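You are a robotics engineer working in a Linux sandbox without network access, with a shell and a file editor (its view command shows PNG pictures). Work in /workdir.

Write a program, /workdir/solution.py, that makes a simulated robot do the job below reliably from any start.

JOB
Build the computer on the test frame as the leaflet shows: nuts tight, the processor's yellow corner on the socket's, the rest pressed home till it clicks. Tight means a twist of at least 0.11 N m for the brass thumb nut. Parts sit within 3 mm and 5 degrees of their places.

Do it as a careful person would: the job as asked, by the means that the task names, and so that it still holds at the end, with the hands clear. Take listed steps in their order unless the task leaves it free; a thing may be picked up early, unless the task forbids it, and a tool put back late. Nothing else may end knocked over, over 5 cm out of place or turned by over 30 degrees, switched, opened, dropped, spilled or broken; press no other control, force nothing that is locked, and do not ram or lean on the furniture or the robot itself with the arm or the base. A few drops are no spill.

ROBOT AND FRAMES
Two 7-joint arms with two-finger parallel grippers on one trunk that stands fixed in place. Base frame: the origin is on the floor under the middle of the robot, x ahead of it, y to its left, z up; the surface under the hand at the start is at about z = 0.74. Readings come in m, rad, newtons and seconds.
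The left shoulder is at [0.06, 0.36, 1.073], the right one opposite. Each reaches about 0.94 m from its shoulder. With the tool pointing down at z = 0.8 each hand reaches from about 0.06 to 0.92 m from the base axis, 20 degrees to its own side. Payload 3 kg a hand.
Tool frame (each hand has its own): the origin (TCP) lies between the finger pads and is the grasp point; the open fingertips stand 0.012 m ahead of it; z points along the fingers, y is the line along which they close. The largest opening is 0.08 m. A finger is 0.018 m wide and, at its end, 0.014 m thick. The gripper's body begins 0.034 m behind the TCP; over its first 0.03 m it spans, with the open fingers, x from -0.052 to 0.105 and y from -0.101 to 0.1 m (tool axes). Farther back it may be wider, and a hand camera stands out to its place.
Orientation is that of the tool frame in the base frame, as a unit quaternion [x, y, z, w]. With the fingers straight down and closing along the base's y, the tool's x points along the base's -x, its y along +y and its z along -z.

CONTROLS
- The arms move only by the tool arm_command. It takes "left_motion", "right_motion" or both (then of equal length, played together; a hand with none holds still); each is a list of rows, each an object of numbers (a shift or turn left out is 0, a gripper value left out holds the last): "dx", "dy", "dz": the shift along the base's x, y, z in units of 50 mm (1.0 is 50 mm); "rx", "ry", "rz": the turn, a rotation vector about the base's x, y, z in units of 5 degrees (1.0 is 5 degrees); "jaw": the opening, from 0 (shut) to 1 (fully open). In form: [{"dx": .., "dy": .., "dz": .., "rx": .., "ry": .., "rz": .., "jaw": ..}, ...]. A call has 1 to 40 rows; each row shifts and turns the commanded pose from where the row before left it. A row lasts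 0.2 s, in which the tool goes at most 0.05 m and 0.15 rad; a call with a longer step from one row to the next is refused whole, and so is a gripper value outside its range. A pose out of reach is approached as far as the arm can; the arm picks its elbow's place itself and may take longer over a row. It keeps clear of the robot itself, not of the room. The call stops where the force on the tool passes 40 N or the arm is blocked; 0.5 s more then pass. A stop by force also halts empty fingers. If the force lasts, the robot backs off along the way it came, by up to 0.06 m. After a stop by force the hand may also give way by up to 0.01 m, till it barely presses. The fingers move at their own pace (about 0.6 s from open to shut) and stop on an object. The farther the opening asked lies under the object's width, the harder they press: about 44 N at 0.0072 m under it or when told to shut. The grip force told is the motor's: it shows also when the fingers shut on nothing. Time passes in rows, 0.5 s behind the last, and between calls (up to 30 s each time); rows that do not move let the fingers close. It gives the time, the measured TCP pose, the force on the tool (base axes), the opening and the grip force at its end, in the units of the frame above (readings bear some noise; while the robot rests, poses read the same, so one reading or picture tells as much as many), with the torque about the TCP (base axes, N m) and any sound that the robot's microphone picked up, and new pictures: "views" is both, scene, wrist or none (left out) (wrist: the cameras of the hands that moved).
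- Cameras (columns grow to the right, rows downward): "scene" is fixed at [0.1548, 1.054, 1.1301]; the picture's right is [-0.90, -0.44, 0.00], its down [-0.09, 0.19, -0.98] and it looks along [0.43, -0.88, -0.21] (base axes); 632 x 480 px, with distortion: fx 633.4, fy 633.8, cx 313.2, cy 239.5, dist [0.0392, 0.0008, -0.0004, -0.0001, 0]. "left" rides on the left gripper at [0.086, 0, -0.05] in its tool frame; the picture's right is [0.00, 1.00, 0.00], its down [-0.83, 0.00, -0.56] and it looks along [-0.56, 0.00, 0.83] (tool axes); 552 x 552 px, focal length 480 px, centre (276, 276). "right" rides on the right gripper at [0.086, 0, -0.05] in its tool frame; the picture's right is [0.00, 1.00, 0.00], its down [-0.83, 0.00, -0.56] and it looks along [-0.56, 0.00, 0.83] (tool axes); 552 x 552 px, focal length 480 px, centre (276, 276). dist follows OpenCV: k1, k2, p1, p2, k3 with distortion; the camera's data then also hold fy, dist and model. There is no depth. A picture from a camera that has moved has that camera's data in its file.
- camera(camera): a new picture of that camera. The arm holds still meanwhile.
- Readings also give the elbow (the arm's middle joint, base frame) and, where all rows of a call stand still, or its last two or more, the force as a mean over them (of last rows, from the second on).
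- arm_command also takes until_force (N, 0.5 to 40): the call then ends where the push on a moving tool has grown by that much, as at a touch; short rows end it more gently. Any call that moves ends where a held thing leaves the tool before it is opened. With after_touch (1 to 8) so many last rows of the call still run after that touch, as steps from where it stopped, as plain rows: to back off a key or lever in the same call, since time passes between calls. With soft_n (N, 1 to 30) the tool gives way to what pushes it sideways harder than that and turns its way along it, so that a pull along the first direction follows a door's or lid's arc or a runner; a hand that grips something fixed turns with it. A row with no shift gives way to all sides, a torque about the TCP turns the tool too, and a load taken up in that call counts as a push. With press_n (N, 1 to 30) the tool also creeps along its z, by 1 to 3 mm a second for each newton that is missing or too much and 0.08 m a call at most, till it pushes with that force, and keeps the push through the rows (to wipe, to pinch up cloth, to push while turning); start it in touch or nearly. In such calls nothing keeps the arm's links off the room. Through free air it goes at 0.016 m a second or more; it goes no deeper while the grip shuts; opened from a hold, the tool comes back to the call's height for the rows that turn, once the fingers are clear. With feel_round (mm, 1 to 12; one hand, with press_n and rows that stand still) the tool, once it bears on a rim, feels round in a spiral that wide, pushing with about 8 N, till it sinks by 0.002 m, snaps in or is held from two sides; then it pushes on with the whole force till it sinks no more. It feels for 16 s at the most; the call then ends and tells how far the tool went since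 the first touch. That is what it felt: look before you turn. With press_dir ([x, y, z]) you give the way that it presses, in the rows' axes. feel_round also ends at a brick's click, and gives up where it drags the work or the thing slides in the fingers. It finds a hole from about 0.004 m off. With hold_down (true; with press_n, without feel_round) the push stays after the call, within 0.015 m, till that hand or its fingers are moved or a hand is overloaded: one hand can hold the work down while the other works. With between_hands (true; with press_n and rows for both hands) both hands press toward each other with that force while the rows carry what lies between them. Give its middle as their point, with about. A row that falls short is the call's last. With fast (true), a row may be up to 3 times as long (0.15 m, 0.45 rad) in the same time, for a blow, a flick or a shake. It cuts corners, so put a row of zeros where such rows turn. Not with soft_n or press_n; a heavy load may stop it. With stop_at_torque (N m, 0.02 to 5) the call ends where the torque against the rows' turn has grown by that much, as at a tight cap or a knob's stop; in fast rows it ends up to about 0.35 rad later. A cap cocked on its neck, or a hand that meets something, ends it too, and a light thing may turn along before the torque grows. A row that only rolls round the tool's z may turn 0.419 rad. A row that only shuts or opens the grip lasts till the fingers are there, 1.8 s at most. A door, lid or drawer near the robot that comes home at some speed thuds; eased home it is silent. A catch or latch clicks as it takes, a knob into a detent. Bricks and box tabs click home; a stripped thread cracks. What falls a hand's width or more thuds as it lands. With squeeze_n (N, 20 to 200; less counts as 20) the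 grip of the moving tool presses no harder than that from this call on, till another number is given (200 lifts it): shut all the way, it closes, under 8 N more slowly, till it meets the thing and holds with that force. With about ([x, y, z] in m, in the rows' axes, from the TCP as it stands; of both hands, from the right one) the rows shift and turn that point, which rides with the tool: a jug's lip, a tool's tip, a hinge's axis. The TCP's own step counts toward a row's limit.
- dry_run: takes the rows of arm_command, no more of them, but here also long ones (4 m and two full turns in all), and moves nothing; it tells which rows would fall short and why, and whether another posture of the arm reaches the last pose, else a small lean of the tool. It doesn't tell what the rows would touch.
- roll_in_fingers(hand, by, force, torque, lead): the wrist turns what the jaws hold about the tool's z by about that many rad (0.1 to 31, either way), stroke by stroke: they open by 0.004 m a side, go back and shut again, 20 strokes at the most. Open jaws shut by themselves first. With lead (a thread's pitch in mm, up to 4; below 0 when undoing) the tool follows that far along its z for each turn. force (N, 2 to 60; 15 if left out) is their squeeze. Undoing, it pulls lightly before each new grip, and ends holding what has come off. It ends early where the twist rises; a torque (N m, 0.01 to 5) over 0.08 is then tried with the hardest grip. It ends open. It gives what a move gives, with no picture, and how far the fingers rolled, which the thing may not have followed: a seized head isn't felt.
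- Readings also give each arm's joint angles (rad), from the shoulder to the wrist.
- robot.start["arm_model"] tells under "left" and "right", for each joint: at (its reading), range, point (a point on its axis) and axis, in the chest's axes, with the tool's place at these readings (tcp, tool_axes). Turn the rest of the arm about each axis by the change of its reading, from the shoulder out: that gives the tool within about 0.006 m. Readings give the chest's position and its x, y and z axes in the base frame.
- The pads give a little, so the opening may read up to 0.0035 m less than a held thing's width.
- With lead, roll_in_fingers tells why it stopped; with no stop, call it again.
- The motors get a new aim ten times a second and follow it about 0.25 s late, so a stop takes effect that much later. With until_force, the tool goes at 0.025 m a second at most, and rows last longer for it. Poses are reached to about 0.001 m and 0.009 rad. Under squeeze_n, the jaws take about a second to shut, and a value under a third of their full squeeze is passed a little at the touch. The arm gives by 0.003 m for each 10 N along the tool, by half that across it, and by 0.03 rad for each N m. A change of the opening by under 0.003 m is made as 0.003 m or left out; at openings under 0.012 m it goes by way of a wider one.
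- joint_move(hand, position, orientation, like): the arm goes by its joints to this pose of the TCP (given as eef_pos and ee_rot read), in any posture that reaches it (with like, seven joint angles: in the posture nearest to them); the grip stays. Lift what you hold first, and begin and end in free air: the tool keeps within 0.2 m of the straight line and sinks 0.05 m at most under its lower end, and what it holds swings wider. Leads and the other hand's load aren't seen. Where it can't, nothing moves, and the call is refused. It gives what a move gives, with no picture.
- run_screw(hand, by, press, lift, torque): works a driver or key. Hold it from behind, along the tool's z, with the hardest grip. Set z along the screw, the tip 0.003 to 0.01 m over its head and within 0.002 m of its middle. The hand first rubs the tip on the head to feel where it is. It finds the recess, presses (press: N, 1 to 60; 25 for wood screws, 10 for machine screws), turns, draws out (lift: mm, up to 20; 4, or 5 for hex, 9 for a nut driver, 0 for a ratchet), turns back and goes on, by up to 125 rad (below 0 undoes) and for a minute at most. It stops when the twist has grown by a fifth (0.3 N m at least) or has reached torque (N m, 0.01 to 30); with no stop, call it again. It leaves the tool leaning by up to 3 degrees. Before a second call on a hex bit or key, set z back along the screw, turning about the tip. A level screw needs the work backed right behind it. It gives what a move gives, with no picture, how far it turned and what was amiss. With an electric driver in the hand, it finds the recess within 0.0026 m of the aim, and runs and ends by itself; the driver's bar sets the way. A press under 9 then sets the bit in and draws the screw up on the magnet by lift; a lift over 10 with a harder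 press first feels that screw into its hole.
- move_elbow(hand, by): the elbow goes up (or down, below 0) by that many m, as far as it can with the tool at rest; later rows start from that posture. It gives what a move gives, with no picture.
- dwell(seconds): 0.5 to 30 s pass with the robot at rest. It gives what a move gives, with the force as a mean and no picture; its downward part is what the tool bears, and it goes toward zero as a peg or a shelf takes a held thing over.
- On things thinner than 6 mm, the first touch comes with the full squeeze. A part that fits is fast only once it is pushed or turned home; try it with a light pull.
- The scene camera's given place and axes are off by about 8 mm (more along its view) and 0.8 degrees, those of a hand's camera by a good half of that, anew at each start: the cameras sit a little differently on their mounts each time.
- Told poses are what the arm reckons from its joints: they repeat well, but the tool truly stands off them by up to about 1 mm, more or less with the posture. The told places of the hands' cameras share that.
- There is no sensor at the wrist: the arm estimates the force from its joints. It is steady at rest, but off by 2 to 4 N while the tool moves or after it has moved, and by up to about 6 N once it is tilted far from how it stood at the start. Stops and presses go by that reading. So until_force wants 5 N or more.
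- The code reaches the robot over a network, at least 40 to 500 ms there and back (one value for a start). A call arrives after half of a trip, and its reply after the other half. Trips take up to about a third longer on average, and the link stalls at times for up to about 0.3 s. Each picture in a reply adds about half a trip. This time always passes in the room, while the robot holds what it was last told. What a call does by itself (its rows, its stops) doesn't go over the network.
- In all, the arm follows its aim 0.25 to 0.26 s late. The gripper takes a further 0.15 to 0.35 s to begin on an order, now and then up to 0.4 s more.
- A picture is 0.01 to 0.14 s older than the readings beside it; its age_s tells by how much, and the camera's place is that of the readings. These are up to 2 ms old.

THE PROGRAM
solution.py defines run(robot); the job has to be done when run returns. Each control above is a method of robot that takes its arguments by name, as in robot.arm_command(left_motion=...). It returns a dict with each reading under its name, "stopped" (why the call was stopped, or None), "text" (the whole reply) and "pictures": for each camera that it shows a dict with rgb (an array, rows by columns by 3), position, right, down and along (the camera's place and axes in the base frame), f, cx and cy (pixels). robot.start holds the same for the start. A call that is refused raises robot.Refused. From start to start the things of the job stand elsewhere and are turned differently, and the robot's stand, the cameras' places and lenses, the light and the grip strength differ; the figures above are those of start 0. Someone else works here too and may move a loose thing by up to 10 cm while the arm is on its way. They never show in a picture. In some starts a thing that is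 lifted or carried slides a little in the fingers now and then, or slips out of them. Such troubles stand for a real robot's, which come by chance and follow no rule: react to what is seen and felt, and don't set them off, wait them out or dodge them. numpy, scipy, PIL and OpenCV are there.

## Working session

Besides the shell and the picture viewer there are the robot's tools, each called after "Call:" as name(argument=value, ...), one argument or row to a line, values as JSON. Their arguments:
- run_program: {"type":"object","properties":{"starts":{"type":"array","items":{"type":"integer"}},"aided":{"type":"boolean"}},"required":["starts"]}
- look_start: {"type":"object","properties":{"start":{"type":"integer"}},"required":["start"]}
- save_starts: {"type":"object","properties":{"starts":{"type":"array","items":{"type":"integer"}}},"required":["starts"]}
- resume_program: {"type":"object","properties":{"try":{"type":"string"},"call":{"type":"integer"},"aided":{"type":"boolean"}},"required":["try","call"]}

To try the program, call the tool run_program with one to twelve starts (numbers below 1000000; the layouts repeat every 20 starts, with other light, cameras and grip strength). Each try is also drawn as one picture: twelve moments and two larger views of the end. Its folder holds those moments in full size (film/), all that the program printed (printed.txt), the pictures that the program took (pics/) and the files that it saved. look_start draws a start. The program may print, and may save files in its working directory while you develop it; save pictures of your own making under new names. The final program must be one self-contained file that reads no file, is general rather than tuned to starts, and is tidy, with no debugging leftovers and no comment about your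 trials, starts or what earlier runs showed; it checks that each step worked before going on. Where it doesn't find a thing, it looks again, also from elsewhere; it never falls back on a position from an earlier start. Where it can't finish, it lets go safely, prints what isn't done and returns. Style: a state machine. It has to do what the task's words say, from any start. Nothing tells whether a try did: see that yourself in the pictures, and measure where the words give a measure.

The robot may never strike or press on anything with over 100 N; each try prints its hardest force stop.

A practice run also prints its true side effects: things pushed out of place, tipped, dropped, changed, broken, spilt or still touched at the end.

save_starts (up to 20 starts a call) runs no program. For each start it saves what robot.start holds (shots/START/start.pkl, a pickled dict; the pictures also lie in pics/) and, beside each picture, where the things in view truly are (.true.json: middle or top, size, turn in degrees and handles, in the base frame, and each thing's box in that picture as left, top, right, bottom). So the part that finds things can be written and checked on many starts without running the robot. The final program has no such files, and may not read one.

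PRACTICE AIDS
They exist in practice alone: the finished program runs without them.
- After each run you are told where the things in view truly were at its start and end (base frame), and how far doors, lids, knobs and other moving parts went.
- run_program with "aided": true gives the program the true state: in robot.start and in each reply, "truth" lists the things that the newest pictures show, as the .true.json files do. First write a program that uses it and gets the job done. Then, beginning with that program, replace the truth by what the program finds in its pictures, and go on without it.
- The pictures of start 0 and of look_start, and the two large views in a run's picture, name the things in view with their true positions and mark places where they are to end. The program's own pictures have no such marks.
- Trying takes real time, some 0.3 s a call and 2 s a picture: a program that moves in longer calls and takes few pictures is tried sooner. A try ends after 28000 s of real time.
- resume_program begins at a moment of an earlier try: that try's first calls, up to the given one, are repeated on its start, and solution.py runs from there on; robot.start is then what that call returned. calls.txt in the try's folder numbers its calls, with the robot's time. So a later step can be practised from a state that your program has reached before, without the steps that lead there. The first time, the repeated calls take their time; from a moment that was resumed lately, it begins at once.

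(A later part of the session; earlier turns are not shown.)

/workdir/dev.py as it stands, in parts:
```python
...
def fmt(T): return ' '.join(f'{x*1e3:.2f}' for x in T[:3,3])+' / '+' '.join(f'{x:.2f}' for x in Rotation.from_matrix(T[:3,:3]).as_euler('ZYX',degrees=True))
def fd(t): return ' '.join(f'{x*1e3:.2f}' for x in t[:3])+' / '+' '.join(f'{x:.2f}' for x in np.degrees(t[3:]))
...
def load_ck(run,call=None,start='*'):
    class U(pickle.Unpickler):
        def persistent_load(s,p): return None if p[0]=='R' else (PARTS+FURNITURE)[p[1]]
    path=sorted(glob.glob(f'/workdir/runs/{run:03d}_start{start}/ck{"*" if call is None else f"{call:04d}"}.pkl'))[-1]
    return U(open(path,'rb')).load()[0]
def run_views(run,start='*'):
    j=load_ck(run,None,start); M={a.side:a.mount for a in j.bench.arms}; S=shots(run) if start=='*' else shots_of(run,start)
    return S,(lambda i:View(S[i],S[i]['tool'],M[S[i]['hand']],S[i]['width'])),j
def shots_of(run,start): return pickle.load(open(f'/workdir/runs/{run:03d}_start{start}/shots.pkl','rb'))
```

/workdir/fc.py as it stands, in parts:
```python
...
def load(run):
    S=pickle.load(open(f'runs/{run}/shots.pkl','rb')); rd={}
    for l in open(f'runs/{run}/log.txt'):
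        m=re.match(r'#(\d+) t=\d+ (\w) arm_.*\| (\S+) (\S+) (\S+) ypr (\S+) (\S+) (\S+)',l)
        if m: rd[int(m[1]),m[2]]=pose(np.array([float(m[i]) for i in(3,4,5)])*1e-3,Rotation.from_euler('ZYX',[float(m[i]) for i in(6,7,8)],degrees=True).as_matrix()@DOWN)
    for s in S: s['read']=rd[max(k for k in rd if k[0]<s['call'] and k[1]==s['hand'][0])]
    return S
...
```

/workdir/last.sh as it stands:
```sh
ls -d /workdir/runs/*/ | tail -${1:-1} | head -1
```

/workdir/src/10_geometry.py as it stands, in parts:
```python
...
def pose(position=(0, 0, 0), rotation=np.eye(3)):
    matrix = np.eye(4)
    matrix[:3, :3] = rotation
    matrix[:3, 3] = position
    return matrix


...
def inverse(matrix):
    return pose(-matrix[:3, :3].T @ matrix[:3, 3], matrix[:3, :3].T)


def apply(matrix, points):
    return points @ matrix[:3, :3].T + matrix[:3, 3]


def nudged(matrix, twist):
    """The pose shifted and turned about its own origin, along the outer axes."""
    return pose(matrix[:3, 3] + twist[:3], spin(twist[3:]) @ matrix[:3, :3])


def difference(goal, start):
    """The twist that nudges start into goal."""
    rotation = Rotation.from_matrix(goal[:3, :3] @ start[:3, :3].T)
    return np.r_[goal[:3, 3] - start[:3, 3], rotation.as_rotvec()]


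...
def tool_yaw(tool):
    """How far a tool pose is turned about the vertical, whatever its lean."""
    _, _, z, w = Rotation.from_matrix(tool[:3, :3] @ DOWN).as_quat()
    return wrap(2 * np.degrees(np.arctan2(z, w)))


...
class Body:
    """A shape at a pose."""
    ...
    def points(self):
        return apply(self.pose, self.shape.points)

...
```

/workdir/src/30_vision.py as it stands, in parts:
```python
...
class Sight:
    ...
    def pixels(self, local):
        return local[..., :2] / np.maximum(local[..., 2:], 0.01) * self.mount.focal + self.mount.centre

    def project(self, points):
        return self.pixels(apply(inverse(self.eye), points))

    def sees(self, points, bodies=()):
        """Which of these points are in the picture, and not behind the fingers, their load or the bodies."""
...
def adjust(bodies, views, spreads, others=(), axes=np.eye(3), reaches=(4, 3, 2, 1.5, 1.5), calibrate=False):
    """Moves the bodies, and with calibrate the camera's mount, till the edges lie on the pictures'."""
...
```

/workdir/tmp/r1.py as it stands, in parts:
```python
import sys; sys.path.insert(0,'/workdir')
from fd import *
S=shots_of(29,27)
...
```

```bash
cd /workdir; sed -n 261,481p src/60_job.py
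```

```text
                break
        else:
            self.part = max((thing for thing in bench.all(kind) if thing.score), key=lambda thing: thing.score, default=None)
        if self.part is None:
            raise Trouble(f"the {kind.name} is not to be found")
        self.last_seen, self.fast = self.part.middle, False
        return State.PICK

    def pick(self):
        bench, part = self.bench, self.part
        if part.kind is NUT and self.arm and apart(part.pose, self.seat) < 3 * MM:
            part.pose = raised(self.seat, 4 * MM)
            return State.SCREW
        option, sequel = bench.plan(part, self.seat)
        if option.cost == np.inf:
            raise Trouble(f"no hand can get at the {part.kind.name}")
        for arm in bench.arms if sequel is State.HAND_OVER else [option.arm]:
            if not arm.calibrated:
                self.calibrate(arm)
                return State.FIND
        bench.make_way(option.arm, self.seat[:3, 3])
        if part.kind is BOARD:
            self.measure_frame(option.arm, tool_yaw(self.seat @ option.hold.pose))
        self.grasp(option)
        self.origin = part.pose
        option.arm.move(raised(option.arm.aim, 0.02), step=0.005)
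        return sequel

    def hand_over(self):
        """Shows a part that lay on its side upright to the other hand, which takes it from above."""
        bench, giver, part = self.bench, self.arm, self.part
        option = bench.meeting(giver, giver.hold, part, self.seat)
        if option.cost == np.inf:
            return State.SET_ASIDE
        goal = option.place @ inverse(giver.grip)
        bench.travel(giver, pose(goal[:3, 3], facing(tool_yaw(goal))))
        bench.travel(giver, goal)
        self.watch_load(giver)
        self.grasp(option)
        self.release(giver, giver.hold.width + 10 * MM, -giver.pose[:3, 2])
        giver.move(shifted(giver.aim, -0.2 * giver.pose[:3, 2]))
        bench.park(giver, self.seat[:3, 3])
        self.origin = None
        return State.INSERT

    def set_aside(self):
        """Lays the held part down: where it came from, or else where both hands can get at it."""
        bench, arm, part = self.bench, self.arm, self.part
        helpless = part.kind not in (BOARD, MEMORY, CARD) and bench.seating(arm, arm.hold, part, self.seat).cost == np.inf
        option = bench.free_place(arm, part) if helpless or self.origin is None else bench.option(arm, arm.hold, self.origin, part)
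        if option.cost == np.inf:
            raise Trouble(f"there is no place to lay the {part.kind.name} down")
        goal = raised(option.place @ inverse(arm.grip), 0.015)
        bench.travel(arm, goal)
        arm.move(goal, step=0.005, until_force=7)
        arm.settle(goal)
        arm.press(5)
        self.release(arm, option.opening)
        self.last_seen = part.middle
        self.attempts += 1
        return State.FIND if self.attempts <= ATTEMPTS else State.FINISH

    def insert(self):
        """Lowers the held part into its socket, feeling for it if need be, and lets go."""
        bench, arm, part = self.bench, self.arm, self.part
        kind = part.kind
        option = bench.seating(arm, arm.hold, part, self.seat)
        if option.cost == np.inf:
            return State.SET_ASIDE
        on_base = inverse(self.base.pose) @ option.place

        def goal(height):
            return raised(self.base.pose @ on_base @ inverse(arm.grip), height * MM)

        def height():
            return (part.pose[2, 3] - self.seat[2, 3]) / MM

        measured, far = self.base.pose, self.sight_base(arm, goal(0))
        if kind is BOARD and apart(measured, self.base.pose) < 2.5 * MM:
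            self.base.pose = measured
        bench.travel(arm, goal(kind.rim + 20))
        arm.move(goal(kind.rim + 12), step=0.005, until_force=7)
        near = self.watch_load(arm)
        if kind is not BOARD:
            self.locate_base(arm, [far, near], level(1.5, 0.3))
        arm.move(goal(kind.rim + 5))
        arm.settle(goal(kind.rim + 5), apply(arm.grip, part.shape.points[::5]), 0.35 * MM)
        arm.clicked = False
        arm.press(5)
        if height() > max(kind.rim - 3, 3.2):
            arm.press(8, rows=3, feel_round=min(2 + self.attempts, 4))
        if height() > max(kind.rim - 1.5, 3.2):
            raise Trouble(f"the {kind.name} does not go in")
        self.fast = arm.clicked
        self.release(arm, option.opening)
        return State.INSPECT

    def inspect(self):
        """Checks by eye that the part is in its socket, and at the end that it is right down."""
        bench, arm, part = self.bench, self.arm, self.part
        kind = part.kind
        tool = pose(part.middle + UP * 0.015, facing(tool_yaw(arm.pose)))
        views = self.examine(arm, part, tool, FULL_OPENING)
        if kind is not BOARD:
            self.locate_base(arm, views, level(3, 1))
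        error = inverse(self.seat) @ part.pose
        askew = 0 if kind is NUT else abs(wrap(heading(error[:3, 0]), 360 / kind.turns))
        home = self.fast or kind.fixing is State.CHOOSE
        if np.linalg.norm(error[:2, 3]) > 2.5 * MM or askew > 4 or tilt(error) > (2.5 if home else 6):
            raise Trouble(f"the {kind.name} sits askew")
        if error[2, 3] > (1.4 if home else kind.rim + 1.5) * MM:
            raise Trouble(f"the {kind.name} sits too high")
        return State.CHOOSE if home else kind.fixing

    def screw(self):
        """Runs the nut down stroke by stroke till the torque rises, then snugs it."""
        arm, opening, rolled = self.arm, 25 * MM, 0.0
        centre, lowest = self.part.pose[:3, 3] + UP * NUT_HOLD, self.seat[2, 3] + NUT_HOLD
        yaw, arc = self.free_arc(arm, raised(self.seat, NUT_HOLD), opening)
        self.bench.travel(arm, pose(centre + UP * 0.03, facing(yaw)), opening)
        arm.settle(pose(centre + UP * 0.03, facing(yaw)))
        arm.move(pose(centre, facing(yaw)), step=0.005, until_force=7)

        def stroke(angle, torque):
            """The hand gives way as it rolls, which tells where the nut's axis is."""
            arm.roll_to(pose(centre, facing(yaw)))
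            before = arm.pose
            angle, tight = arm.roll(min(angle, arc), torque)
            swing = (arm.pose @ inverse(before))[:2]
            if np.trace(swing[:, :2]) < 0:
                axis = np.linalg.solve(np.eye(2) - swing[:, :2], arm.pose[:2, 3] - swing[:, :2] @ before[:2, 3])
                centre[:2] += 0.6 * (axis - centre[:2])
            centre[2] = max(centre[2] - angle / (2 * np.pi) * THREAD_LEAD * MM, lowest)
            return angle, tight

        while not self.fast and rolled < 70:
            angle, tight = stroke(arc, RUN_TORQUE)
            rolled += max(angle, 0.5)
            if tight:
                stroke(1.2, SNUG_TORQUE)
                self.fast = stroke(0.6, RUN_TORQUE)[1]
        self.release(arm, opening)
        if not self.fast:
            raise Trouble("the thumb nut does not get tight")
        self.part.pose = self.seat
        return State.INSPECT

    def push(self):
        """Bears down on the part with shut fingertips, a little more each time, till it clicks."""
        bench, arm, part = self.bench, self.arm, self.part
        tips = raised(part.pose @ offset(*part.kind.top), 12 * MM)[:3, 3]
        tools = [pose(tips, facing(heading(self.base.pose[:3, 0]) + yaw)) for yaw in (0, 90, 180, 270)]

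        def awkward(tool):
            room = [gaps(hand_shape(0).solids, raised(tool, -2 * MM), body, UP * 0.04) for body in bench.fixed(part)]
            return crowding(np.concatenate(room)) + abs(arm.wrist(tool) - arm.wrist(arm.pose)) / 900

        tool = min(filter(arm.reaches, tools), key=awkward)
        bench.travel(arm, raised(tool, 0.025), 0.0)
        arm.set_jaws(0)
        arm.move(raised(tool, 3 * MM), step=0.01)
        arm.settle(raised(tool, 3 * MM))
        for _ in range(30):
            if not arm.play([raised(arm.aim, -1.5 * MM)] * 2, views="none") or arm.clicked or arm.force[2] > PUSH_LIMIT:
                break
        part.pose = raised(part.pose, min(arm.pose[2, 3] - tips[2], 0))
        self.fast = arm.clicked
        arm.move(raised(arm.pose, 0.03))
        if not self.fast:
            raise Trouble(f"the {part.kind.name} does not click")
        return State.INSPECT

    def recover(self):
        """Gets the hands free, sees where things stand and decides where to take the step up again."""
        bench = self.bench
        bench.whim = 0.2 * self.attempts
        for arm in bench.arms:
            if arm.load and not arm.holds(arm.hold.width):
                self.last_seen = arm.load.middle
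                bench.forget(arm.load)
                arm.load = None
            if bench.room(arm, arm.pose) < TRAVEL_GAP and tilt(arm.pose) > 130:
                if not arm.load:
                    arm.set_jaws(arm.opening + 8 * MM)
                arm.move(raised(arm.aim, 0.04), step=0.01)
        holder = next((arm for arm in bench.arms if arm.load), None)
        if self.attempts > ATTEMPTS:
            return State.SET_ASIDE if holder and self.failed is not State.SET_ASIDE else State.FINISH
        if self.base is None:
            return State.SURVEY
        if holder:
            if self.attempts % 3 == 0 or not self.base.score:
                return State.SET_ASIDE
            return State.HAND_OVER if abs(holder.hold.pose[2, 2]) < 0.4 else State.INSERT
        if self.failed in (State.INSERT, State.INSPECT):
            self.overlook(self.base.pose[:3, 3], 0.38, [] if self.fast else [self.todo[0][0]])
        self.find_base()
        if self.fast:
            self.part.pose = self.seat
            return State.INSPECT if self.attempts < 3 else State.CHOOSE
        return State.INSPECT if self.failed is State.SCREW or self.failed is State.PUSH and self.attempts % 2 else State.FIND

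    def finish(self):
        """Lowers and lets go of anything still held, and takes both hands clear."""
        for arm in self.bench.arms:
            if arm.load:
                arm.play(arm.path(arm.aim, [raised(arm.aim, self.bench.table - arm.aim[2, 3])]), until_force=6)
                self.release(arm, arm.hold.width + 8 * MM)
        for arm in self.bench.arms * (self.base is not None):
            self.bench.park(arm, self.base.pose[:3, 3])
        return State.END

    def report(self):
        if self.todo:
            print(f"Not done: {', '.join(kind.name for kind, _ in self.todo)}. Last trouble: {self.trouble}.")
        else:
            print("The computer is built.")


def run(robot):
    Job(robot).run()
```

```bash
cd /workdir; cat dev.py live.py ed.py fd.py lg.sh
```

```text
import pickle, sys, glob, time, re
for f in sorted(glob.glob('/workdir/src/*.py')):
    exec(compile(open(f).read(),f,'exec'))
class Rec:
    """Development only: logs every call and keeps the pictures."""
    def __init__(s,robot):
        s._r=robot; s.start=robot.start; s.Refused=robot.Refused; s.shots=[]; s.f=open('log.txt','w'); s.n=0; s.tag=''; s.strict=True; s.h='left'; s.w={h:robot.start.get(h+'_grip_width') for h in('left','right')}
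    def log(s,*a): print(*a,file=s.f,flush=True)
    def __getattr__(s,name):
        fn=getattr(s._r,name)
        def call(**k):
            try: rep=fn(**k)
            except s._r.Refused as e:
                s.log('REFUSED',name,str(e)[:300]); raise
            s.n+=1
            for h in s.w: s.w[h]=rep.get(h+'_grip_width',s.w[h])
            h=k.get('hand') or k.get('camera') or ('left' if 'left_motion' in k else 'right' if 'right_motion' in k else s.h); s.h=h
            opts={a:(b if not a.endswith('motion') else len(b)) for a,b in k.items() if a not in('hand','camera')}
            if name=='move_elbow': s.log('    elbow',rep[h+'_elbow'],rep[h+'_joint angles'])
            ex=[l[:260] for l in rep['text'].split('\n') if not l.startswith(('left_','right_','chest','time','left joints','right joints','pictures','truth','stops so far'))]
            if 'truth' in rep: s.truth=rep['truth']
            if name=='camera': s.log(f'#{s.n} camera {h}')
            elif k.get('views')=='wrist':
                p=dict(rep['pictures'][h]); p.update(hand=h,width=s.w[h],tag=s.tag,truth=rep.get('truth'),call=s.n,tool=pose(rep[h+'_eef_pos'],Rotation.from_quat(rep[h+'_ee_rot']).as_matrix())); s.shots.append(p)
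                s.log(f'#{s.n} shot {len(s.shots)-1} {h} {s.tag}')
            elif name=='dry_run': s.log(f'#{s.n} dry',rep['text'][:160].replace('\n',' | '))
            else:
                R=Rotation.from_quat(rep[h+'_ee_rot']).as_matrix()@DOWN
                e=Rotation.from_matrix(R).as_euler('ZYX',degrees=True)
                s.log(f"#{s.n} t={rep['time']:.0f} {h[0]} {name[:4]} {' '.join(f'{a[-6:]}={b:.3g}' if isinstance(b,float) else f'{a[-6:]}={b}' for a,b in opts.items())} | {' '.join(f'{x*1e3:.1f}' for x in rep[h+'_eef_pos'])} ypr {e[0]:.1f} {e[1]:.1f} {e[2]:.1f} F {rep[h+'_force']} T {rep[h+'_wrist_torque']} w {rep[h+'_grip_width']*1e3:.1f}/{rep[h+'_grip_force']:.0f}",*ex)
            if s.strict and 'passed its limit' in rep['text']: raise SystemError('force stop')
            return rep
        return call
    def save(s): pickle.dump(s.shots,open('shots.pkl','wb'))
def fmt(T): return ' '.join(f'{x*1e3:.2f}' for x in T[:3,3])+' / '+' '.join(f'{x:.2f}' for x in Rotation.from_matrix(T[:3,:3]).as_euler('ZYX',degrees=True))
def fd(t): return ' '.join(f'{x*1e3:.2f}' for x in t[:3])+' / '+' '.join(f'{x:.2f}' for x in np.degrees(t[3:]))
def main(fn):
    def run(robot):
        r=Rec(robot)
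        try: fn(r)
        except SystemError as e: r.log('ABORT',e)
        finally: r.save()
    return run

def views_of(S,mount): return [View(s,s['tool'],mount,s['width']) for s in S]
def shots(run): return pickle.load(open(glob.glob(f'/workdir/runs/{run:03d}_*')[0]+'/shots.pkl','rb'))
import warnings; warnings.filterwarnings('ignore',message='Gimbal')
def load_ck(run,call=None,start='*'):
    class U(pickle.Unpickler):
        def persistent_load(s,p): return None if p[0]=='R' else (PARTS+FURNITURE)[p[1]]
    path=sorted(glob.glob(f'/workdir/runs/{run:03d}_start{start}/ck{"*" if call is None else f"{call:04d}"}.pkl'))[-1]
    return U(open(path,'rb')).load()[0]
def run_views(run,start='*'):
    j=load_ck(run,None,start); M={a.side:a.mount for a in j.bench.arms}; S=shots(run) if start=='*' else shots_of(run,start)
    return S,(lambda i:View(S[i],S[i]['tool'],M[S[i]['hand']],S[i]['width'])),j
def shots_of(run,start): return pickle.load(open(f'/workdir/runs/{run:03d}_start{start}/shots.pkl','rb'))
"""Development harness: the program of src/ with logging, and optionally the practice aid as its finder."""
import dev, traceback, time
from dev import *
G=dev.__dict__
NAMES={'test frame':'test frame','mainboard':'mainboard','thumb nut':'brass thumb nut','processor':'processor','chipset cooler':'copper chipset cooler','heat sink':'processor heat sink','fan':'processor fan','power module':'yellow power module','memory module':'red memory module','graphics card':'purple graphics card','mainboard tray':'black mainboard tray','component tray':'beige component tray','leaflet':'computer leaflet'}
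R=[None]; J=[None]
def log(*a): R[0].log(*a)
def truth_poses(kind,truth):
    out=[]
    for t in truth or []:
        if t['name']!=NAMES[kind.name]: continue
        c=np.array(t['centre']); lo,hi=kind.shape.solids[:,0].min(0),kind.shape.solids[:,1].max(0); mid=(lo+hi)/2
        if kind is LEAFLET:
            Rm=turn('z',t['yaw']); out.append([pose(np.r_[c[:2],.74]+Rm@[0,-.0965,0]+Rm@turn('x',63.2)@[0,.1485,0],Rm@turn('x',63.2))]); continue
        if t['tilt']<30: Rs=[turn('z',t['yaw'])]
        else: Rs=[turn('z',t['yaw']+k)@ON_SIDE for k in(0,90,180,270)]
        Ts=[pose(c-Rm@mid,Rm) for Rm in Rs]
        if kind in FURNITURE:
            for T in Ts: T[2,3]=.74
        out.append(Ts)
    return out
def aided_detect(kind,view,table,others):
    found=[]
    for Ts in truth_poses(kind,R[0].truth):
        fits=[Thing(kind,T) for T in Ts]
        if any(getattr(o,'kind',0) is kind and np.linalg.norm(o.middle-fits[0].middle)<.015 for o in others): continue
        if len(fits)>1 or kind not in FURNITURE:
            for f in fits: follow(f,view,others)
        found.append(max(fits,key=lambda f:f.score)); found[-1].score=.9
    return found
def nm(b): return getattr(getattr(b,'kind',None),'name','') or next((k.name for k in PARTS+FURNITURE if k.shape is b.shape),'base')
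def harness(aided=False,before=None,verbose=1):
    if aided: G['detect']=aided_detect
    det=G['detect']
    def detect(kind,view,*a,**k):
        t=time.time(); f=det(kind,view,*a,**k); log('    detect',kind.name,[(fmt(b.pose),round(float(b.score),2)) for b in sorted(f,key=lambda b:-b.score)[:5]],f'{time.time()-t:.1f}s'); return f
    G['detect']=detect
    srch=G['search']
    def search(body,views,*a,**k):
        p=body.pose; t=time.time(); s=srch(body,views,*a,**k); who=sys._getframe(1).f_code.co_name
        if who=='locate_base': who=sys._getframe(2).f_code.co_name
        if who not in('follow','calibrate','detect') or s<.3 and sys._getframe(2).f_code.co_name=='take_stock': log(f'    {who} {nm(body)} {len(views)}v {s:.2f}{f"/{body.weakest:.2f}" if len(views)>1 else ""} @ {fmt(body.pose)} d {fd(difference(body.pose,p))} {time.time()-t:.1f}s')
        return s
    G['search']=search
    cal=G['calibrate']
    def calibrate(body,views,*a,**k):
        ok=cal(body,views,*a,**k); log('    calibrated',ok,len(views),round(body.support,2),fmt(body.pose),'mount',fd(difference(views[0].mount.error,np.eye(4)))); return ok
    G['calibrate']=calibrate
    def wrapm(cls,name,pre=None,post=None):
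        fn=getattr(cls,name)
        def w(self,*a,**k):
            if pre: pre(self,*a,**k)
            try: out=fn(self,*a,**k)
            except Trouble as e:
                if name.upper() in State.__members__: log('!! TROUBLE',name,e)
                raise
            if post: post(self,out,*a,**k)
            return out
        setattr(cls,name,w)
    def pre(name):
        def f(j):
            R[0].tag=f"{name}:{j.todo[0][0].name if j.todo else ''}"; log('==',R[0].tag,f'try {j.attempts} real {time.time()-T0:.0f} call {R[0].n}')
            if name in('find','pick','insert','screw','push','hand_over','survey','inspect'): checkpoint(j,name)
        return f
    def rel(j,out=None,*a):
        if j.part is not None: log('    on seat',j.part.kind.name,fmt(inverse(j.seat)@j.part.pose),round(float(j.part.support),2))
    for st in State:
        if st is not State.END: wrapm(Job,st.name.lower(),pre(st.name.lower()),rel if st is State.INSPECT else None)
    def opt(o): return f'{o.cost:.2f} {o.arm.side} hold {fmt(o.hold.pose@pose(rotation=DOWN))} open {o.opening*1e3:.1f} yaw {tool_yaw(o.place@o.hold.pose):.0f}' if o.cost<np.inf else 'none'
    wrapm(Bench,'plan',post=lambda b,out,*a:log('    plan',opt(out[0]),out[1].name))
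    wrapm(Arm,'press',post=lambda a,out,*x,**k:rel(J[0]))
    wrapm(Arm,'settle',post=lambda a,out,goal,*x:log('    settled',fd(difference(goal,a.pose))))
    wrapm(Job,'grasp',post=lambda j,out,o:log('    grip',fd(difference(o.arm.grip@o.hold.pose,np.eye(4))),'seen',fd(difference(o.arm.grip_seen@o.hold.pose,np.eye(4))),round(float(o.arm.grip_support),2)))
    wrapm(Job,'free_arc',post=lambda j,out,*a:log('    arc',out))
    T0=time.time()
    def checkpoint(j,name):
        import io
        kinds={id(k):('K',i) for i,k in enumerate(PARTS+FURNITURE)}
        class P(pickle.Pickler):
            def persistent_id(s,o): return ('R',0) if o is R[0] else kinds.get(id(o))
        f=open(f'ck{R[0].n+R[0].base:04d}.pkl','wb'); pics=[a.picture for a in j.bench.arms]
        for a in j.bench.arms: a.picture=None
        P(f).dump((j,name)); f.close()
        for a,p in zip(j.bench.arms,pics): a.picture=p
    globals()["checkpoint_fn"]=checkpoint
    def run(robot,resume=None):
        r=R[0]=Rec(robot); log('BEGIN',time.strftime('%X')); r.strict=False; r.base=0; r.truth=robot.start.get('truth')
        try:
            if resume:
                class U(pickle.Unpickler):
                    def persistent_load(s,p): return r if p[0]=='R' else (PARTS+FURNITURE)[p[1]]
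                path=glob.glob(f'/workdir/runs/{resume[0]:03d}_*/ck{resume[1]:04d}.pkl')[0]; r.base=resume[1]
                j,name=U(open(path,'rb')).load(); J[0]=j
                if before: name=before(j) or name
                first=[State[name.upper()]]; survey=Job.survey
                Job.survey=lambda s:first.pop() if first else survey(s)
            else:
                j=J[0]=Job(r)
                if before: before(j)
            j.run()
        except SystemError as e: log('ABORT',e)
        except Exception: log(traceback.format_exc())
        finally: r.save(); log('END',f'real {time.time()-T0:.0f}')
    return run
def sub(p,*pairs):
    import glob
    p=glob.glob('/workdir/src/'+p+'*.py')[0] if p.isdigit() else p
    s=open(p).read()
    for a,b in zip(pairs[::2],pairs[1::2]):
        assert s.count(a)==1,(p,a,s.count(a)); s=s.replace(a,b)
    open(p,'w').write(s)
def between(p,a,b,new):
    import glob
    p=glob.glob('/workdir/src/'+p+'*.py')[0] if p.isdigit() else p
    s=open(p).read(); i=s.index(a); j=s.index(b,i+1) if b else len(s); open(p,'w').write(s[:i]+new+s[j:])
from dev import *
from tools import *
def draw(view,bodies,zoom=2,crop=None,others=(),at=None):
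    im=cv2.resize(view.rgb,None,fx=zoom,fy=zoom,interpolation=cv2.INTER_CUBIC); allp=[]
    for b in bodies:
        P=apply(b.pose,b.shape.points); s=view.sees(P,list(bodies)+list(others)); u=(view.project(P[s])+0.5)*zoom-0.5; allp.append(u)
        for x,y in u: cv2.circle(im,(int(round(x*16)),int(round(y*16))),14,(255,0,255),-1,cv2.LINE_AA,4)
    if crop:
        u=np.concatenate(allp); c=((u.min(0)+u.max(0))/2).astype(int) if len(u) else np.array([276*zoom]*2)
        if at is not None: c=((view.project(np.array([at]))[0]+.5)*zoom).astype(int)
        c=np.clip(c,crop//2,552*zoom-crop//2); im=im[c[1]-crop//2:c[1]+crop//2,c[0]-crop//2:c[0]+crop//2]
    return im
src=open('/workdir/fitdims.py').read(); exec(src[src.index('def dims'):])
#!/bin/bash
# the log without the robot calls, save for remarkable ones
d=$1; [ -d "$d" ] || d=$(ls -d /workdir/runs/$(printf %03d $((10#${1:-0})))_* 2>/dev/null); [ -d "$d" ] || d=$(/workdir/last.sh)
grep -E '^[^#]|stopped|heard|reach|REFUSED|feel' $d/log.txt | sed -E 's/ T \[[^]]*\]//' | cut -c1-${2:-230}
```

```bash
cd /workdir; cat > t1.py <<'E'
from dev import *
S=shots_of(29,34)
for h in('left','right'):
    D=[];M=None
    for s in S:
        if s['hand']!=h: continue
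        axes=np.array([s['right'],s['down'],s['along']]).T
        T=inverse(s['tool'])@pose(s['position'],Rotation.from_matrix(axes).as_matrix())
        if M is None: M=T; print(h,fmt(T), s['position'],s['right'],s['along'],s['tool'][:3,3])
        D.append(difference(T,M))
    D=np.array(D); print(len(D),fd(D.mean(0)),'|',fd(D.std(0)),'|',fd(np.abs(D-D.mean(0)).max(0)))
print(S[5].keys())
E
python3 t1.py; grep -m3 "ee_rot" -r runs/029_start34/calls.txt | cut -c1-300; head -c 600 runs/029_start34/calls.txt
```

```text
left 86.24 -1.03 -50.43 / 89.93 0.04 -34.26 [0.3573 0.2503 1.2248] [ 0.0027  1.     -0.0015] [ 0.2476 -0.0022 -0.9689] [0.4212 0.2509 1.148 ]
37 -0.07 1.01 0.20 / 0.04 0.02 0.11 | 0.36 0.84 0.17 / 0.08 0.05 0.05 | 1.01 1.14 0.47 / 0.16 0.12 0.11
right 85.96 -0.04 -50.08 / 90.12 0.03 -34.24 [ 0.3576 -0.0508  1.2251] [-3.9e-03  1.0e+00  8.0e-04] [ 0.2454  0.0017 -0.9694] [ 0.4212 -0.0503  1.1486]
68 0.29 -0.19 0.07 / 0.01 -0.01 -0.08 | 0.35 0.26 0.17 / 0.06 0.05 0.04 | 0.75 0.68 0.43 / 0.13 0.11 0.11
dict_keys(['position', 'right', 'down', 'along', 'f', 'cx', 'cy', 'age_s', 'rgb', 'hand', 'width', 'tag', 'truth', 'call', 'tool'])
1 1.6 s arm_command
2 4.3 s arm_command
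3 5.1 s arm_command
4 10.1 s arm_command
5 11.4 s arm_command
6 14.6 s arm_command
7 15.4 s arm_command
8 20.2 s arm_command
9 21.1 s arm_command
10 23.7 s arm_command
11 26.7 s arm_command
12 27.5 s arm_command
13 32.1 s arm_command
14 32.9 s arm_command
15 43.2 s arm_command
16 45.9 s arm_command
17 46.7 s arm_command
18 52.8 s arm_command
19 53.6 s arm_command
20 56.5 s arm_command
21 57.3 s arm_command
22 61.5 s arm_command
23 62.4 s arm_command
24 65.8 s arm_command
25 66.6 s arm_command
26 70.2 s arm_command
27 71.0 s arm_command
28 74.8 s arm_comm
```

```bash
cd /workdir; cat > t1.py <<'E'
from dev import *
S=shots_of(29,34)
N=pose([.086,0,-.05],np.array([[0,1,0],[-.83,0,-.56],[-.56,0,.83]]).T)
N[:3,:3]=Rotation.from_matrix(N[:3,:3]).as_matrix()
for h in('left','right'):
    n=0
    for s in S:
        if s['hand']!=h: continue
        n+=1
        if n>24: break
        axes=np.array([s['right'],s['down'],s['along']]).T
        C=pose(s['position'],Rotation.from_matrix(axes).as_matrix())
        print(h,s['tag'][:14],f"yaw {tool_yaw(s['tool']):.0f}",np.round(s['tool'][:3,3],3),'world',fd(difference(C,s['tool']@N)),'tool',fd(difference(inverse(s['tool'])@C,N)),s['age_s'])
E
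python3 t1.py
```

```text
left survey:mainboa yaw -0 [0.421 0.251 1.148] world -0.09 -1.03 0.49 / 0.06 -0.25 0.05 tool 0.24 -1.03 -0.43 / -0.04 -0.25 -0.07 0.111
left survey:mainboa yaw 0 [0.433 0.198 1.13 ] world -0.09 -0.75 0.30 / 0.05 -0.23 0.04 tool 0.24 -0.75 -0.20 / -0.02 -0.23 -0.06 0.127
left find:mainboard yaw 0 [0.368 0.148 0.97 ] world -0.09 -0.86 0.40 / 0.13 -0.23 -0.10 tool 0.30 -0.86 -0.28 / -0.16 -0.23 0.01 0.105
left pick:mainboard yaw 0 [0.359 0.151 0.947] world -0.23 -0.62 0.27 / 0.02 -0.33 -0.16 tool 0.33 -0.62 -0.12 / -0.10 -0.33 0.13 0.129
left pick:mainboard yaw 60 [0.301 0.165 0.912] world -0.26 -1.15 0.45 / 0.20 -0.10 -0.01 tool 1.12 -0.35 -0.45 / -0.01 -0.22 0.01 0.127
left pick:mainboard yaw -0 [0.276 0.091 0.911] world -0.40 -0.87 0.10 / 0.05 -0.23 -0.09 tool 0.40 -0.87 -0.10 / -0.05 -0.23 0.09 0.115
left pick:mainboard yaw 60 [0.321 0.14  0.89 ] world 0.03 -1.28 0.45 / 0.22 -0.12 -0.06 tool 1.15 -0.67 -0.26 / -0.02 -0.25 0.06 0.112
left pick:mainboard yaw 0 [0.32  0.15  0.844] world -0.50 -0.86 0.33 / 0.13 -0.25 -0.03 tool 0.50 -0.86 -0.32 / -0.12 -0.25 0.03 0.12
left pick:mainboard yaw -55 [0.322 0.162 0.891] world -0.06 -0.70 0.09 / -0.11 -0.15 -0.08 tool -0.52 -0.45 -0.18 / -0.08 -0.17 0.07 0.118
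left pick:mainboard yaw -110 [0.334 0.161 0.92 ] world -0.35 -0.86 0.20 / -0.23 -0.04 0.02 tool -0.84 -0.03 -0.44 / -0.10 -0.20 -0.05 0.126
left pick:mainboard yaw 0 [ 0.441 -0.097  1.232] world -0.50 -0.90 -0.03 / 0.06 -0.27 -0.07 tool 0.50 -0.90 0.03 / -0.06 -0.27 0.07 0.107
left find:mainboard yaw -0 [0.368 0.148 0.97 ] world -0.21 -1.14 0.18 / -0.01 -0.24 -0.06 tool 0.28 -1.14 -0.04 / -0.02 -0.24 0.06 0.131
left pick:mainboard yaw -9 [ 0.347 -0.161  0.923] world -0.16 -0.84 0.73 / -0.01 -0.18 -0.06 tool 0.17 -0.85 -0.71 / -0.03 -0.18 0.05 0.13
left pick:mainboard yaw -9 [ 0.363 -0.062  0.924] world -0.49 -1.03 0.18 / -0.02 -0.27 -0.06 tool 0.35 -1.09 -0.11 / -0.04 -0.27 0.05 0.114
left pick:mainboard yaw -47 [0.346 0.124 0.906] world -0.49 -0.54 0.28 / -0.17 -0.18 -0.07 tool -0.06 -0.73 -0.28 / -0.01 -0.25 0.07 0.115
left pick:mainboard yaw -47 [0.381 0.2   0.83 ] world 0.01 -0.74 0.38 / -0.21 -0.18 -0.06 tool -0.55 -0.50 -0.39 / 0.01 -0.27 0.06 0.133
left pick:mainboard yaw -47 [0.382 0.2   0.784] world -0.39 -0.54 0.18 / -0.20 -0.22 -0.08 tool -0.13 -0.65 -0.19 / -0.02 -0.30 0.08 0.104
left insert:mainboa yaw -8 [ 0.345 -0.089  0.904] world -0.31 -0.70 0.07 / 0.06 -0.28 -0.09 tool 0.21 -0.74 -0.07 / -0.10 -0.27 0.09 0.106
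left insert:mainboa yaw -8 [ 0.402 -0.047  0.818] world -0.29 -0.65 0.43 / -0.00 -0.25 -0.12 tool 0.20 -0.68 -0.43 / -0.03 -0.25 0.12 0.117
left inspect:mainbo yaw -8 [ 0.42  -0.129  0.917] world -0.20 -0.66 0.11 / 0.07 -0.22 -0.09 tool 0.10 -0.68 -0.11 / -0.10 -0.21 0.09 0.108
left inspect:mainbo yaw -8 [ 0.39  -0.126  0.834] world -0.10 -0.96 0.31 / 0.05 -0.21 -0.11 tool -0.04 -0.96 -0.31 / -0.08 -0.20 0.11 0.12
left pick:memory mo yaw -179 [ 0.314 -0.3    0.875] world 0.11 -0.97 0.55 / 0.07 0.11 -0.06 tool 0.09 0.97 -0.56 / 0.08 -0.11 0.06 0.132
left pick:memory mo yaw -179 [ 0.313 -0.299  0.82 ] world 0.11 -0.97 0.15 / 0.06 0.12 -0.07 tool 0.09 0.97 -0.16 / 0.07 -0.11 0.08 0.106
left pick:memory mo yaw -179 [ 0.315 -0.299  0.786] world 0.30 -0.96 0.16 / -0.01 0.21 -0.06 tool 0.30 0.96 -0.16 / -0.01 -0.21 0.06 0.124
right survey:mainboa yaw 0 [ 0.421 -0.05   1.149] world 0.06 -0.04 0.06 / -0.01 -0.23 -0.12 tool -0.04 -0.04 -0.08 / -0.03 -0.23 0.12 0.135
right survey:mainboa yaw 0 [ 0.421 -0.38   1.148] world 0.06 0.06 0.06 / 0.00 -0.26 -0.16 tool -0.04 0.06 -0.08 / -0.05 -0.26 0.15 0.137
right survey:mainboa yaw 0 [ 0.457 -0.116  1.234] world -0.20 -0.33 -0.37 / 0.05 -0.29 -0.04 tool 0.20 -0.33 0.37 / -0.05 -0.29 0.04 0.108
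right survey:mainboa yaw 0 [ 0.433 -0.39   1.13 ] world 0.01 -0.23 -0.10 / -0.04 -0.19 -0.09 tool -0.07 -0.23 0.08 / -0.01 -0.19 0.10 0.113
right find:processor yaw -0 [ 0.343 -0.401  0.97 ] world 0.28 -0.87 0.08 / 0.02 -0.19 0.02 tool -0.19 -0.87 -0.23 / 0.00 -0.19 -0.03 0.124
right pick:processor yaw 0 [ 0.42  -0.119  0.959] world 0.35 -0.40 -0.02 / 0.01 -0.28 -0.01 tool -0.31 -0.40 -0.16 / -0.02 -0.28 0.01 0.116
right pick:processor yaw 0 [ 0.336 -0.059  0.923] world -0.20 -0.60 -0.10 / 0.06 -0.19 -0.08 tool 0.20 -0.60 0.10 / -0.06 -0.19 0.08 0.12
right pick:processor yaw -0 [ 0.338 -0.18   0.923] world -0.20 -0.57 0.13 / 0.05 -0.32 -0.00 tool 0.20 -0.57 -0.13 / -0.05 -0.32 0.00 0.121
right pick:processor yaw -60 [ 0.385 -0.108  0.903] world 0.41 -0.20 -0.14 / -0.16 -0.02 -0.07 tool -0.40 0.26 0.07 / 0.05 -0.15 0.07 0.109
right pick:processor yaw -0 [ 0.382 -0.119  0.857] world -0.20 -0.24 -0.03 / 0.09 -0.28 -0.01 tool 0.20 -0.24 0.03 / -0.10 -0.27 0.01 0.11
right pick:processor yaw 55 [ 0.384 -0.13   0.902] world -0.10 -0.74 0.09 / 0.18 -0.16 0.03 tool 0.67 -0.35 0.02 / 0.03 -0.24 -0.03 0.108
right pick:processor yaw 110 [ 0.395 -0.13   0.932] world 0.01 -0.49 0.19 / 0.24 0.01 0.02 tool 0.50 0.16 -0.06 / 0.08 -0.23 0.00 0.116
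right find:processor yaw 0 [ 0.344 -0.403  0.97 ] world 0.11 -0.32 -0.00 / -0.03 -0.23 -0.01 tool -0.09 -0.32 -0.06 / 0.02 -0.23 0.03 0.117
right pick:processor yaw 91 [ 0.317 -0.355  0.834] world 0.26 -0.92 -0.20 / 0.30 -0.07 -0.04 tool 0.92 -0.24 0.20 / 0.07 -0.30 0.04 0.126
right pick:processor yaw 91 [ 0.31  -0.404  0.81 ] world 0.03 -0.65 0.02 / 0.25 0.02 -0.06 tool 0.65 -0.01 -0.02 / -0.02 -0.25 0.06 0.127
right pick:processor yaw 91 [ 0.31  -0.404  0.765] world 0.23 -0.75 0.12 / 0.25 0.03 -0.05 tool 0.75 -0.21 -0.12 / -0.03 -0.25 0.05 0.108
right insert:process yaw 81 [ 0.416 -0.103  0.831] world 0.12 -0.76 0.08 / 0.27 -0.10 -0.07 tool 0.73 -0.23 -0.08 / 0.06 -0.28 0.07 0.124
right insert:process yaw 81 [ 0.416 -0.103  0.795] world -0.08 -0.36 -0.02 / 0.29 -0.13 -0.08 tool 0.36 0.03 0.02 / 0.08 -0.30 0.07 0.115
right inspect:proces yaw 81 [ 0.422 -0.054  0.85 ] world -0.38 -0.46 0.18 / 0.25 -0.16 -0.08 tool 0.51 0.31 -0.18 / 0.12 -0.27 0.08 0.118
right inspect:proces yaw 81 [ 0.416 -0.102  0.833] world -0.08 -0.56 -0.12 / 0.26 -0.14 -0.06 tool 0.56 -0.00 0.12 / 0.10 -0.28 0.06 0.109
right find:chipset c yaw 0 [ 0.518 -0.306  0.97 ] world 0.51 -0.30 0.19 / 0.02 -0.17 -0.06 tool -0.32 -0.30 -0.44 / -0.05 -0.17 0.04 0.135
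right find:chipset c yaw 0 [ 0.516 -0.306  0.97 ] world 0.01 -0.16 -0.01 / 0.05 -0.20 -0.07 tool -0.01 -0.16 0.00 / -0.08 -0.20 0.03 0.113
right pick:chipset c yaw -89 [ 0.474 -0.357  0.843] world -0.15 0.14 0.12 / -0.14 -0.06 -0.02 tool 0.14 -0.15 -0.12 / -0.06 -0.14 0.02 0.131
right pick:chipset c yaw -89 [ 0.474 -0.307  0.808] world -0.25 0.04 -0.18 / -0.15 -0.04 -0.01 tool 0.04 -0.25 0.18 / -0.04 -0.15 0.01 0.112
```

```bash
cd /workdir; cat > t2.py <<'E'
from dev import *
def campose(s):
    axes=np.array([s['right'],s['down'],s['along']]).T
    return pose(s['position'],Rotation.from_matrix(axes).as_matrix())
for start in (34,27,35,30):
    S,V,j=run_views(29,start)
    # board views of the left hand before the first pick
    idx=[i for i,s in enumerate(S) if s['hand']=='left' and s['tag'].startswith(('pick:mainb','find:mainb')) and s['tool'][1,3]>0.05 and s['width']>0.07 and s['tool'][2,3]<1]
    ck=sorted(glob.glob(f'runs/029_start{start}/ck*.pkl'))
    for c in ck:
        jj=load_ck(29,int(c[-8:-4]),start)
        if jj.bench.arms[0].calibrated: break
    board=jj.bench.all(BOARD)[0]; marks=board.shape.points[::7]
    seen=[]
    for i in idx:
        v=V(i); fit=Body(board.shape,board.pose); adjust([fit],[v],[FREE])
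        if fit.support>0.45:
            vis=marks[v.sees(apply(fit.pose,marks))]; seen.append((i,v,vis,v.project(apply(fit.pose,vis))))
    out=[]
    for mode in (0,1):
        def misfit(x):
            e,pl=nudged(np.eye(4),x[:6]),nudged(board.pose,x[6:])
            return np.concatenate([(v.pixels(apply(inverse((campose(S[i]) if mode else v.told)@e)@pl,p))-px).ravel() for i,v,p,px in seen])
        r=least_squares(misfit,np.zeros(12),x_scale=.001); out.append(np.sqrt((r.fun**2).mean()))
    print(start,len(seen),np.round(out,3))
E
python3 t2.py
```

```text
34 9 [0.359 0.191]
27 9 [0.287 0.225]
35 9 [0.302 0.207]
30 9 [0.314 0.417]
```

```bash
cd /workdir; cat >> t2.py <<'E'
        #
E
python3 - <<'E'
s=open('/workdir/t2.py').read()
s=s.replace("out.append(np.sqrt((r.fun**2).mean()))","out.append(np.sqrt((r.fun**2).mean())); print('  ',mode,[round(float(np.sqrt((f**2).mean())),2) for f in np.split(r.fun,np.cumsum([2*len(p) for _,_,p,_ in seen])[:-1])],fd(r.x[:6]))")
s=s.replace("for start in (34,27,35,30):","import sys\nfor run,start in [(29,34),(29,27),(29,35),(29,30)]+[(int(p[5:8]),int(p[14:])) for p in sorted(glob.glob('runs/02[78]_*'))]:").replace("run_views(29,","run_views(run,").replace("runs/029_","runs/{run:03d}_").replace("load_ck(29,","load_ck(run,")
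open('/workdir/t2.py','w').write(s)
E
python3 t2.py
```

```text
   0 [0.59, 0.26, 0.17, 0.24, 0.4, 0.23, 0.09, 0.28, 0.57] -0.93 -0.20 -4.44 / 0.06 -0.10 0.25
   1 [0.14, 0.18, 0.11, 0.2, 0.16, 0.13, 0.29, 0.22, 0.21] -1.89 -0.73 -4.06 / 0.03 -0.09 0.30
34 9 [0.359 0.191]
   0 [0.26, 0.4, 0.37, 0.34, 0.27, 0.17, 0.27, 0.17, 0.24] -4.61 -3.36 -5.47 / -0.18 -0.10 -0.18
   1 [0.18, 0.19, 0.29, 0.17, 0.31, 0.16, 0.11, 0.27, 0.27] -3.75 -3.22 -4.92 / -0.23 -0.14 -0.17
27 9 [0.287 0.225]
   0 [0.22, 0.44, 0.25, 0.32, 0.35, 0.24, 0.27, 0.2, 0.34] 2.68 4.95 12.04 / 0.17 0.36 0.13
   1 [0.12, 0.18, 0.2, 0.33, 0.28, 0.18, 0.14, 0.19, 0.19] 1.49 5.05 13.03 / 0.18 0.42 0.06
35 9 [0.302 0.207]
   0 [0.29, 0.32, 0.35, 0.36, 0.21, 0.18, 0.29, 0.23, 0.49] 3.74 -0.52 -2.44 / -0.06 -0.17 0.01
   1 [0.35, 0.33, 0.5, 0.68, 0.16, 0.17, 0.45, 0.49, 0.39] 3.83 -0.19 -1.49 / -0.11 -0.15 -0.20
30 9 [0.314 0.417]
   0 [0.13, 0.49, 0.16, 0.08, 0.2, 0.17, 0.13, 0.14, 0.3] -5.89 4.39 2.72 / -0.95 0.58 -0.23
   1 [0.31, 0.13, 0.09, 0.1, 0.27, 0.21, 0.1, 0.26, 0.16] -4.74 4.56 3.20 / -1.01 0.47 -0.24
20 9 [0.235 0.2  ]Traceback (most recent call last):
  File "/workdir/t2.py", line 14, in <module>
    board=jj.bench.all(BOARD)[0]; marks=board.shape.points[::7]
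          ~~~~~~~~~~~~~~~~~~~^^^
IndexError: list index out of range
```

```bash
cd /workdir; cat > t1.py <<'E'
from dev import *
def campose(s):
    axes=np.array([s['right'],s['down'],s['along']]).T
    return pose(s['position'],Rotation.from_matrix(axes).as_matrix())
N=pose([.086,0,-.05],np.array([[0,1,0],[-.83,0,-.56],[-.56,0,.83]]).T)
N[:3,:3]=Rotation.from_matrix(N[:3,:3]).as_matrix()
for start in (34,27,35,30):
  S=shots_of(29,start)
  for h in('left','right'):
    L=[s for s in S if s['hand']==h]
    if len(L)<12: continue
    def f(x): return np.concatenate([difference(campose(s)@inverse(nudged(N,x[6:])),nudged(s['tool'],x[:6]))*[1,1,1,.2,.2,.2] for s in L])
    r=least_squares(f,np.zeros(12),x_scale=.001); R=r.fun.reshape(-1,6)/[1,1,1,.2,.2,.2]
    print(start,h,len(L),'world',fd(r.x[:6]),'| mount',fd(r.x[6:]),'| res',fd(R.std(0)))
E
python3 t1.py; python3 - <<'E'
import pickle
s=pickle.load(open('/workdir/shots/0/start.pkl','rb'))
print({k:v for k,v in s.items() if 'eef' in k or 'rot' in k})
E
grep -m5 "ee_rot" -r /workdir/runs/029_start30/ | cut -c1-200
```

```text
34 left 37 world -0.12 -0.86 -0.15 / 0.05 -0.03 -0.06 | mount 0.22 -0.06 -0.37 / 0.01 -0.23 -0.02 | res 0.15 0.15 0.17 / 0.05 0.04 0.05
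34 right 68 world 0.07 -0.36 -0.59 / 0.06 -0.04 -0.01 | mount 0.24 0.04 -0.63 / 0.01 -0.21 0.04 | res 0.15 0.17 0.16 / 0.04 0.05 0.05
27 left 67 world 0.72 0.82 -0.21 / -0.07 -0.01 0.13 | mount 0.25 0.16 -0.55 / -0.01 -0.21 0.03 | res 0.16 0.14 0.15 / 0.03 0.04 0.04
27 right 83 world 0.23 0.34 -0.63 / -0.06 0.01 0.07 | mount 0.23 0.13 -0.50 / 0.02 -0.22 -0.01 | res 0.15 0.16 0.18 / 0.04 0.04 0.04
35 left 21 world 0.69 -0.79 -0.30 / -0.05 0.05 0.10 | mount 0.18 -0.00 -0.59 / -0.04 -0.18 -0.02 | res 0.15 0.13 0.15 / 0.03 0.04 0.04
30 left 50 world 1.13 0.62 -0.32 / 0.02 -0.05 -0.14 | mount 0.16 -0.17 -0.64 / 0.01 -0.20 -0.08 | res 0.15 0.16 0.16 / 0.03 0.05 0.04
30 right 70 world 0.43 0.33 -0.65 / 0.02 -0.04 -0.05 | mount 0.25 -0.02 -0.54 / -0.00 -0.20 0.00 | res 0.16 0.15 0.16 / 0.04 0.04 0.05
{'left_eef_pos': [0.5953, 0.3206, 0.9817], 'left_ee_rot': [0.0, 1.0, 0.0, 0.0], 'right_eef_pos': [0.4612, -0.2353, 0.9818], 'right_ee_rot': [-0.002, 1.0, 0.0, 0.0]}grep: /workdir/runs/029_start30/ck0424.pkl: binary file matches
grep: /workdir/runs/029_start30/ck0169.pkl: binary file matches
grep: /workdir/runs/029_start30/ck0154.pkl: binary file matches
grep: /workdir/runs/029_start30/ck0295.pkl: binary file matches
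grep: /workdir/runs/029_start30/ck0243.pkl: binary file matches
grep: /workdir/runs/029_start30/ck0062.pkl: binary file matches
grep: /workdir/runs/029_start30/ck0325.pkl: binary file matches
grep: /workdir/runs/029_start30/ck0343.pkl: binary file matches
grep: /workdir/runs/029_start30/ck0291.pkl: binary file matches
grep: /workdir/runs/029_start30/ck0454.pkl: binary file matches
grep: /workdir/runs/029_start30/ck0482.pkl: binary file matches
grep: /workdir/runs/029_start30/ck0286.pkl: binary file matches
grep: /workdir/runs/029_start30/ck0022.pkl: binary file matches
grep: /workdir/runs/029_start30/ck0226.pkl: binary file matches
grep: /workdir/runs/029_start30/ck0273.pkl: binary file matches
grep: /workdir/runs/029_start30/ck0394.pkl: binary file matches
grep: /workdir/runs/029_start30/ck0258.pkl: binary file matches
grep: /workdir/runs/029_start30/ck0088.pkl: binary file matches
grep: /workdir/runs/029_start30/ck0104.pkl: binary file matches
grep: /workdir/runs/029_start30/ck0464.pkl: binary file matches
grep: /workdir/runs/029_start30/ck0330.pkl: binary file matches
grep: /workdir/runs/029_start30/ck0079.pkl: binary file matches
grep: /workdir/runs/029_start30/ck0426.pkl: binary file matches
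grep: /workdir/runs/029_start30/ck0487.pkl: binary file matches
grep: /workdir/runs/029_start30/ck0084.pkl: binary file matches
grep: /workdir/runs/029_start30/ck0414.pkl: binary file matches
grep: /workdir/runs/029_start30/ck0205.pkl: binary file matches
grep: /workdir/runs/029_start30/ck0436.pkl: binary file matches
grep: /workdir/runs/029_start30/ck0000.pkl: binary file matches
grep: /workdir/runs/029_start30/ck0047.pkl: binary file matches
grep: /workdir/runs/029_start30/ck0122.pkl: binary file matches
grep: /workdir/runs/029_start30/ck0045.pkl: binary file matches
grep: /workdir/runs/029_start30/ck0404.pkl: binary file matches
grep: /workdir/runs/029_start30/ck0132.pkl: binary file matches
grep: /workdir/runs/029_start30/ck0184.pkl: binary file matches
grep: /workdir/runs/029_start30/ck0189.pkl: binary file matches
grep: /workdir/runs/029_start30/ck0193.pkl: binary file matches
grep: /workdir/runs/029_start30/ck0100.pkl: binary file matches
grep: /workdir/runs/029_start30/ck0115.pkl: binary file matches
grep: /workdir/runs/029_start30/ck0024.pkl: binary file matches
grep: /workdir/runs/029_start30/ck0267.pkl: binary file matches
grep: /workdir/runs/029_start30/ck0136.pkl: binary file matches
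grep: /workdir/runs/029_start30/ck0476.pkl: binary file matches
grep: /workdir/runs/029_start30/ck0221.pkl: binary file matches
grep: /workdir/runs/029_start30/ck0380.pkl: binary file matches
grep: /workdir/runs/029_start30/ck0462.pkl: binary file matches
grep: /workdir/runs/029_start30/ck0157.pkl: binary file matches
grep: /workdir/runs/029_start30/ck0246.pkl: binary file matches
grep: /workdir/runs/029_start30/ck0363.pkl: binary file matches
grep: /workdir/runs/029_start30/ck0238.pkl: binary file matches
grep: /workdir/runs/029_start30/ck0307.pkl: binary file matches
grep: /workdir/runs/029_start30/ck0348.pkl: binary file matches
grep: /workdir/runs/029_start30/ck0351.pkl: binary file matches
grep: /workdir/runs/029_start30/ck0120.pkl: binary file matches
grep: /workdir/runs/029_start30/ck0492.pkl: binary file matches
```

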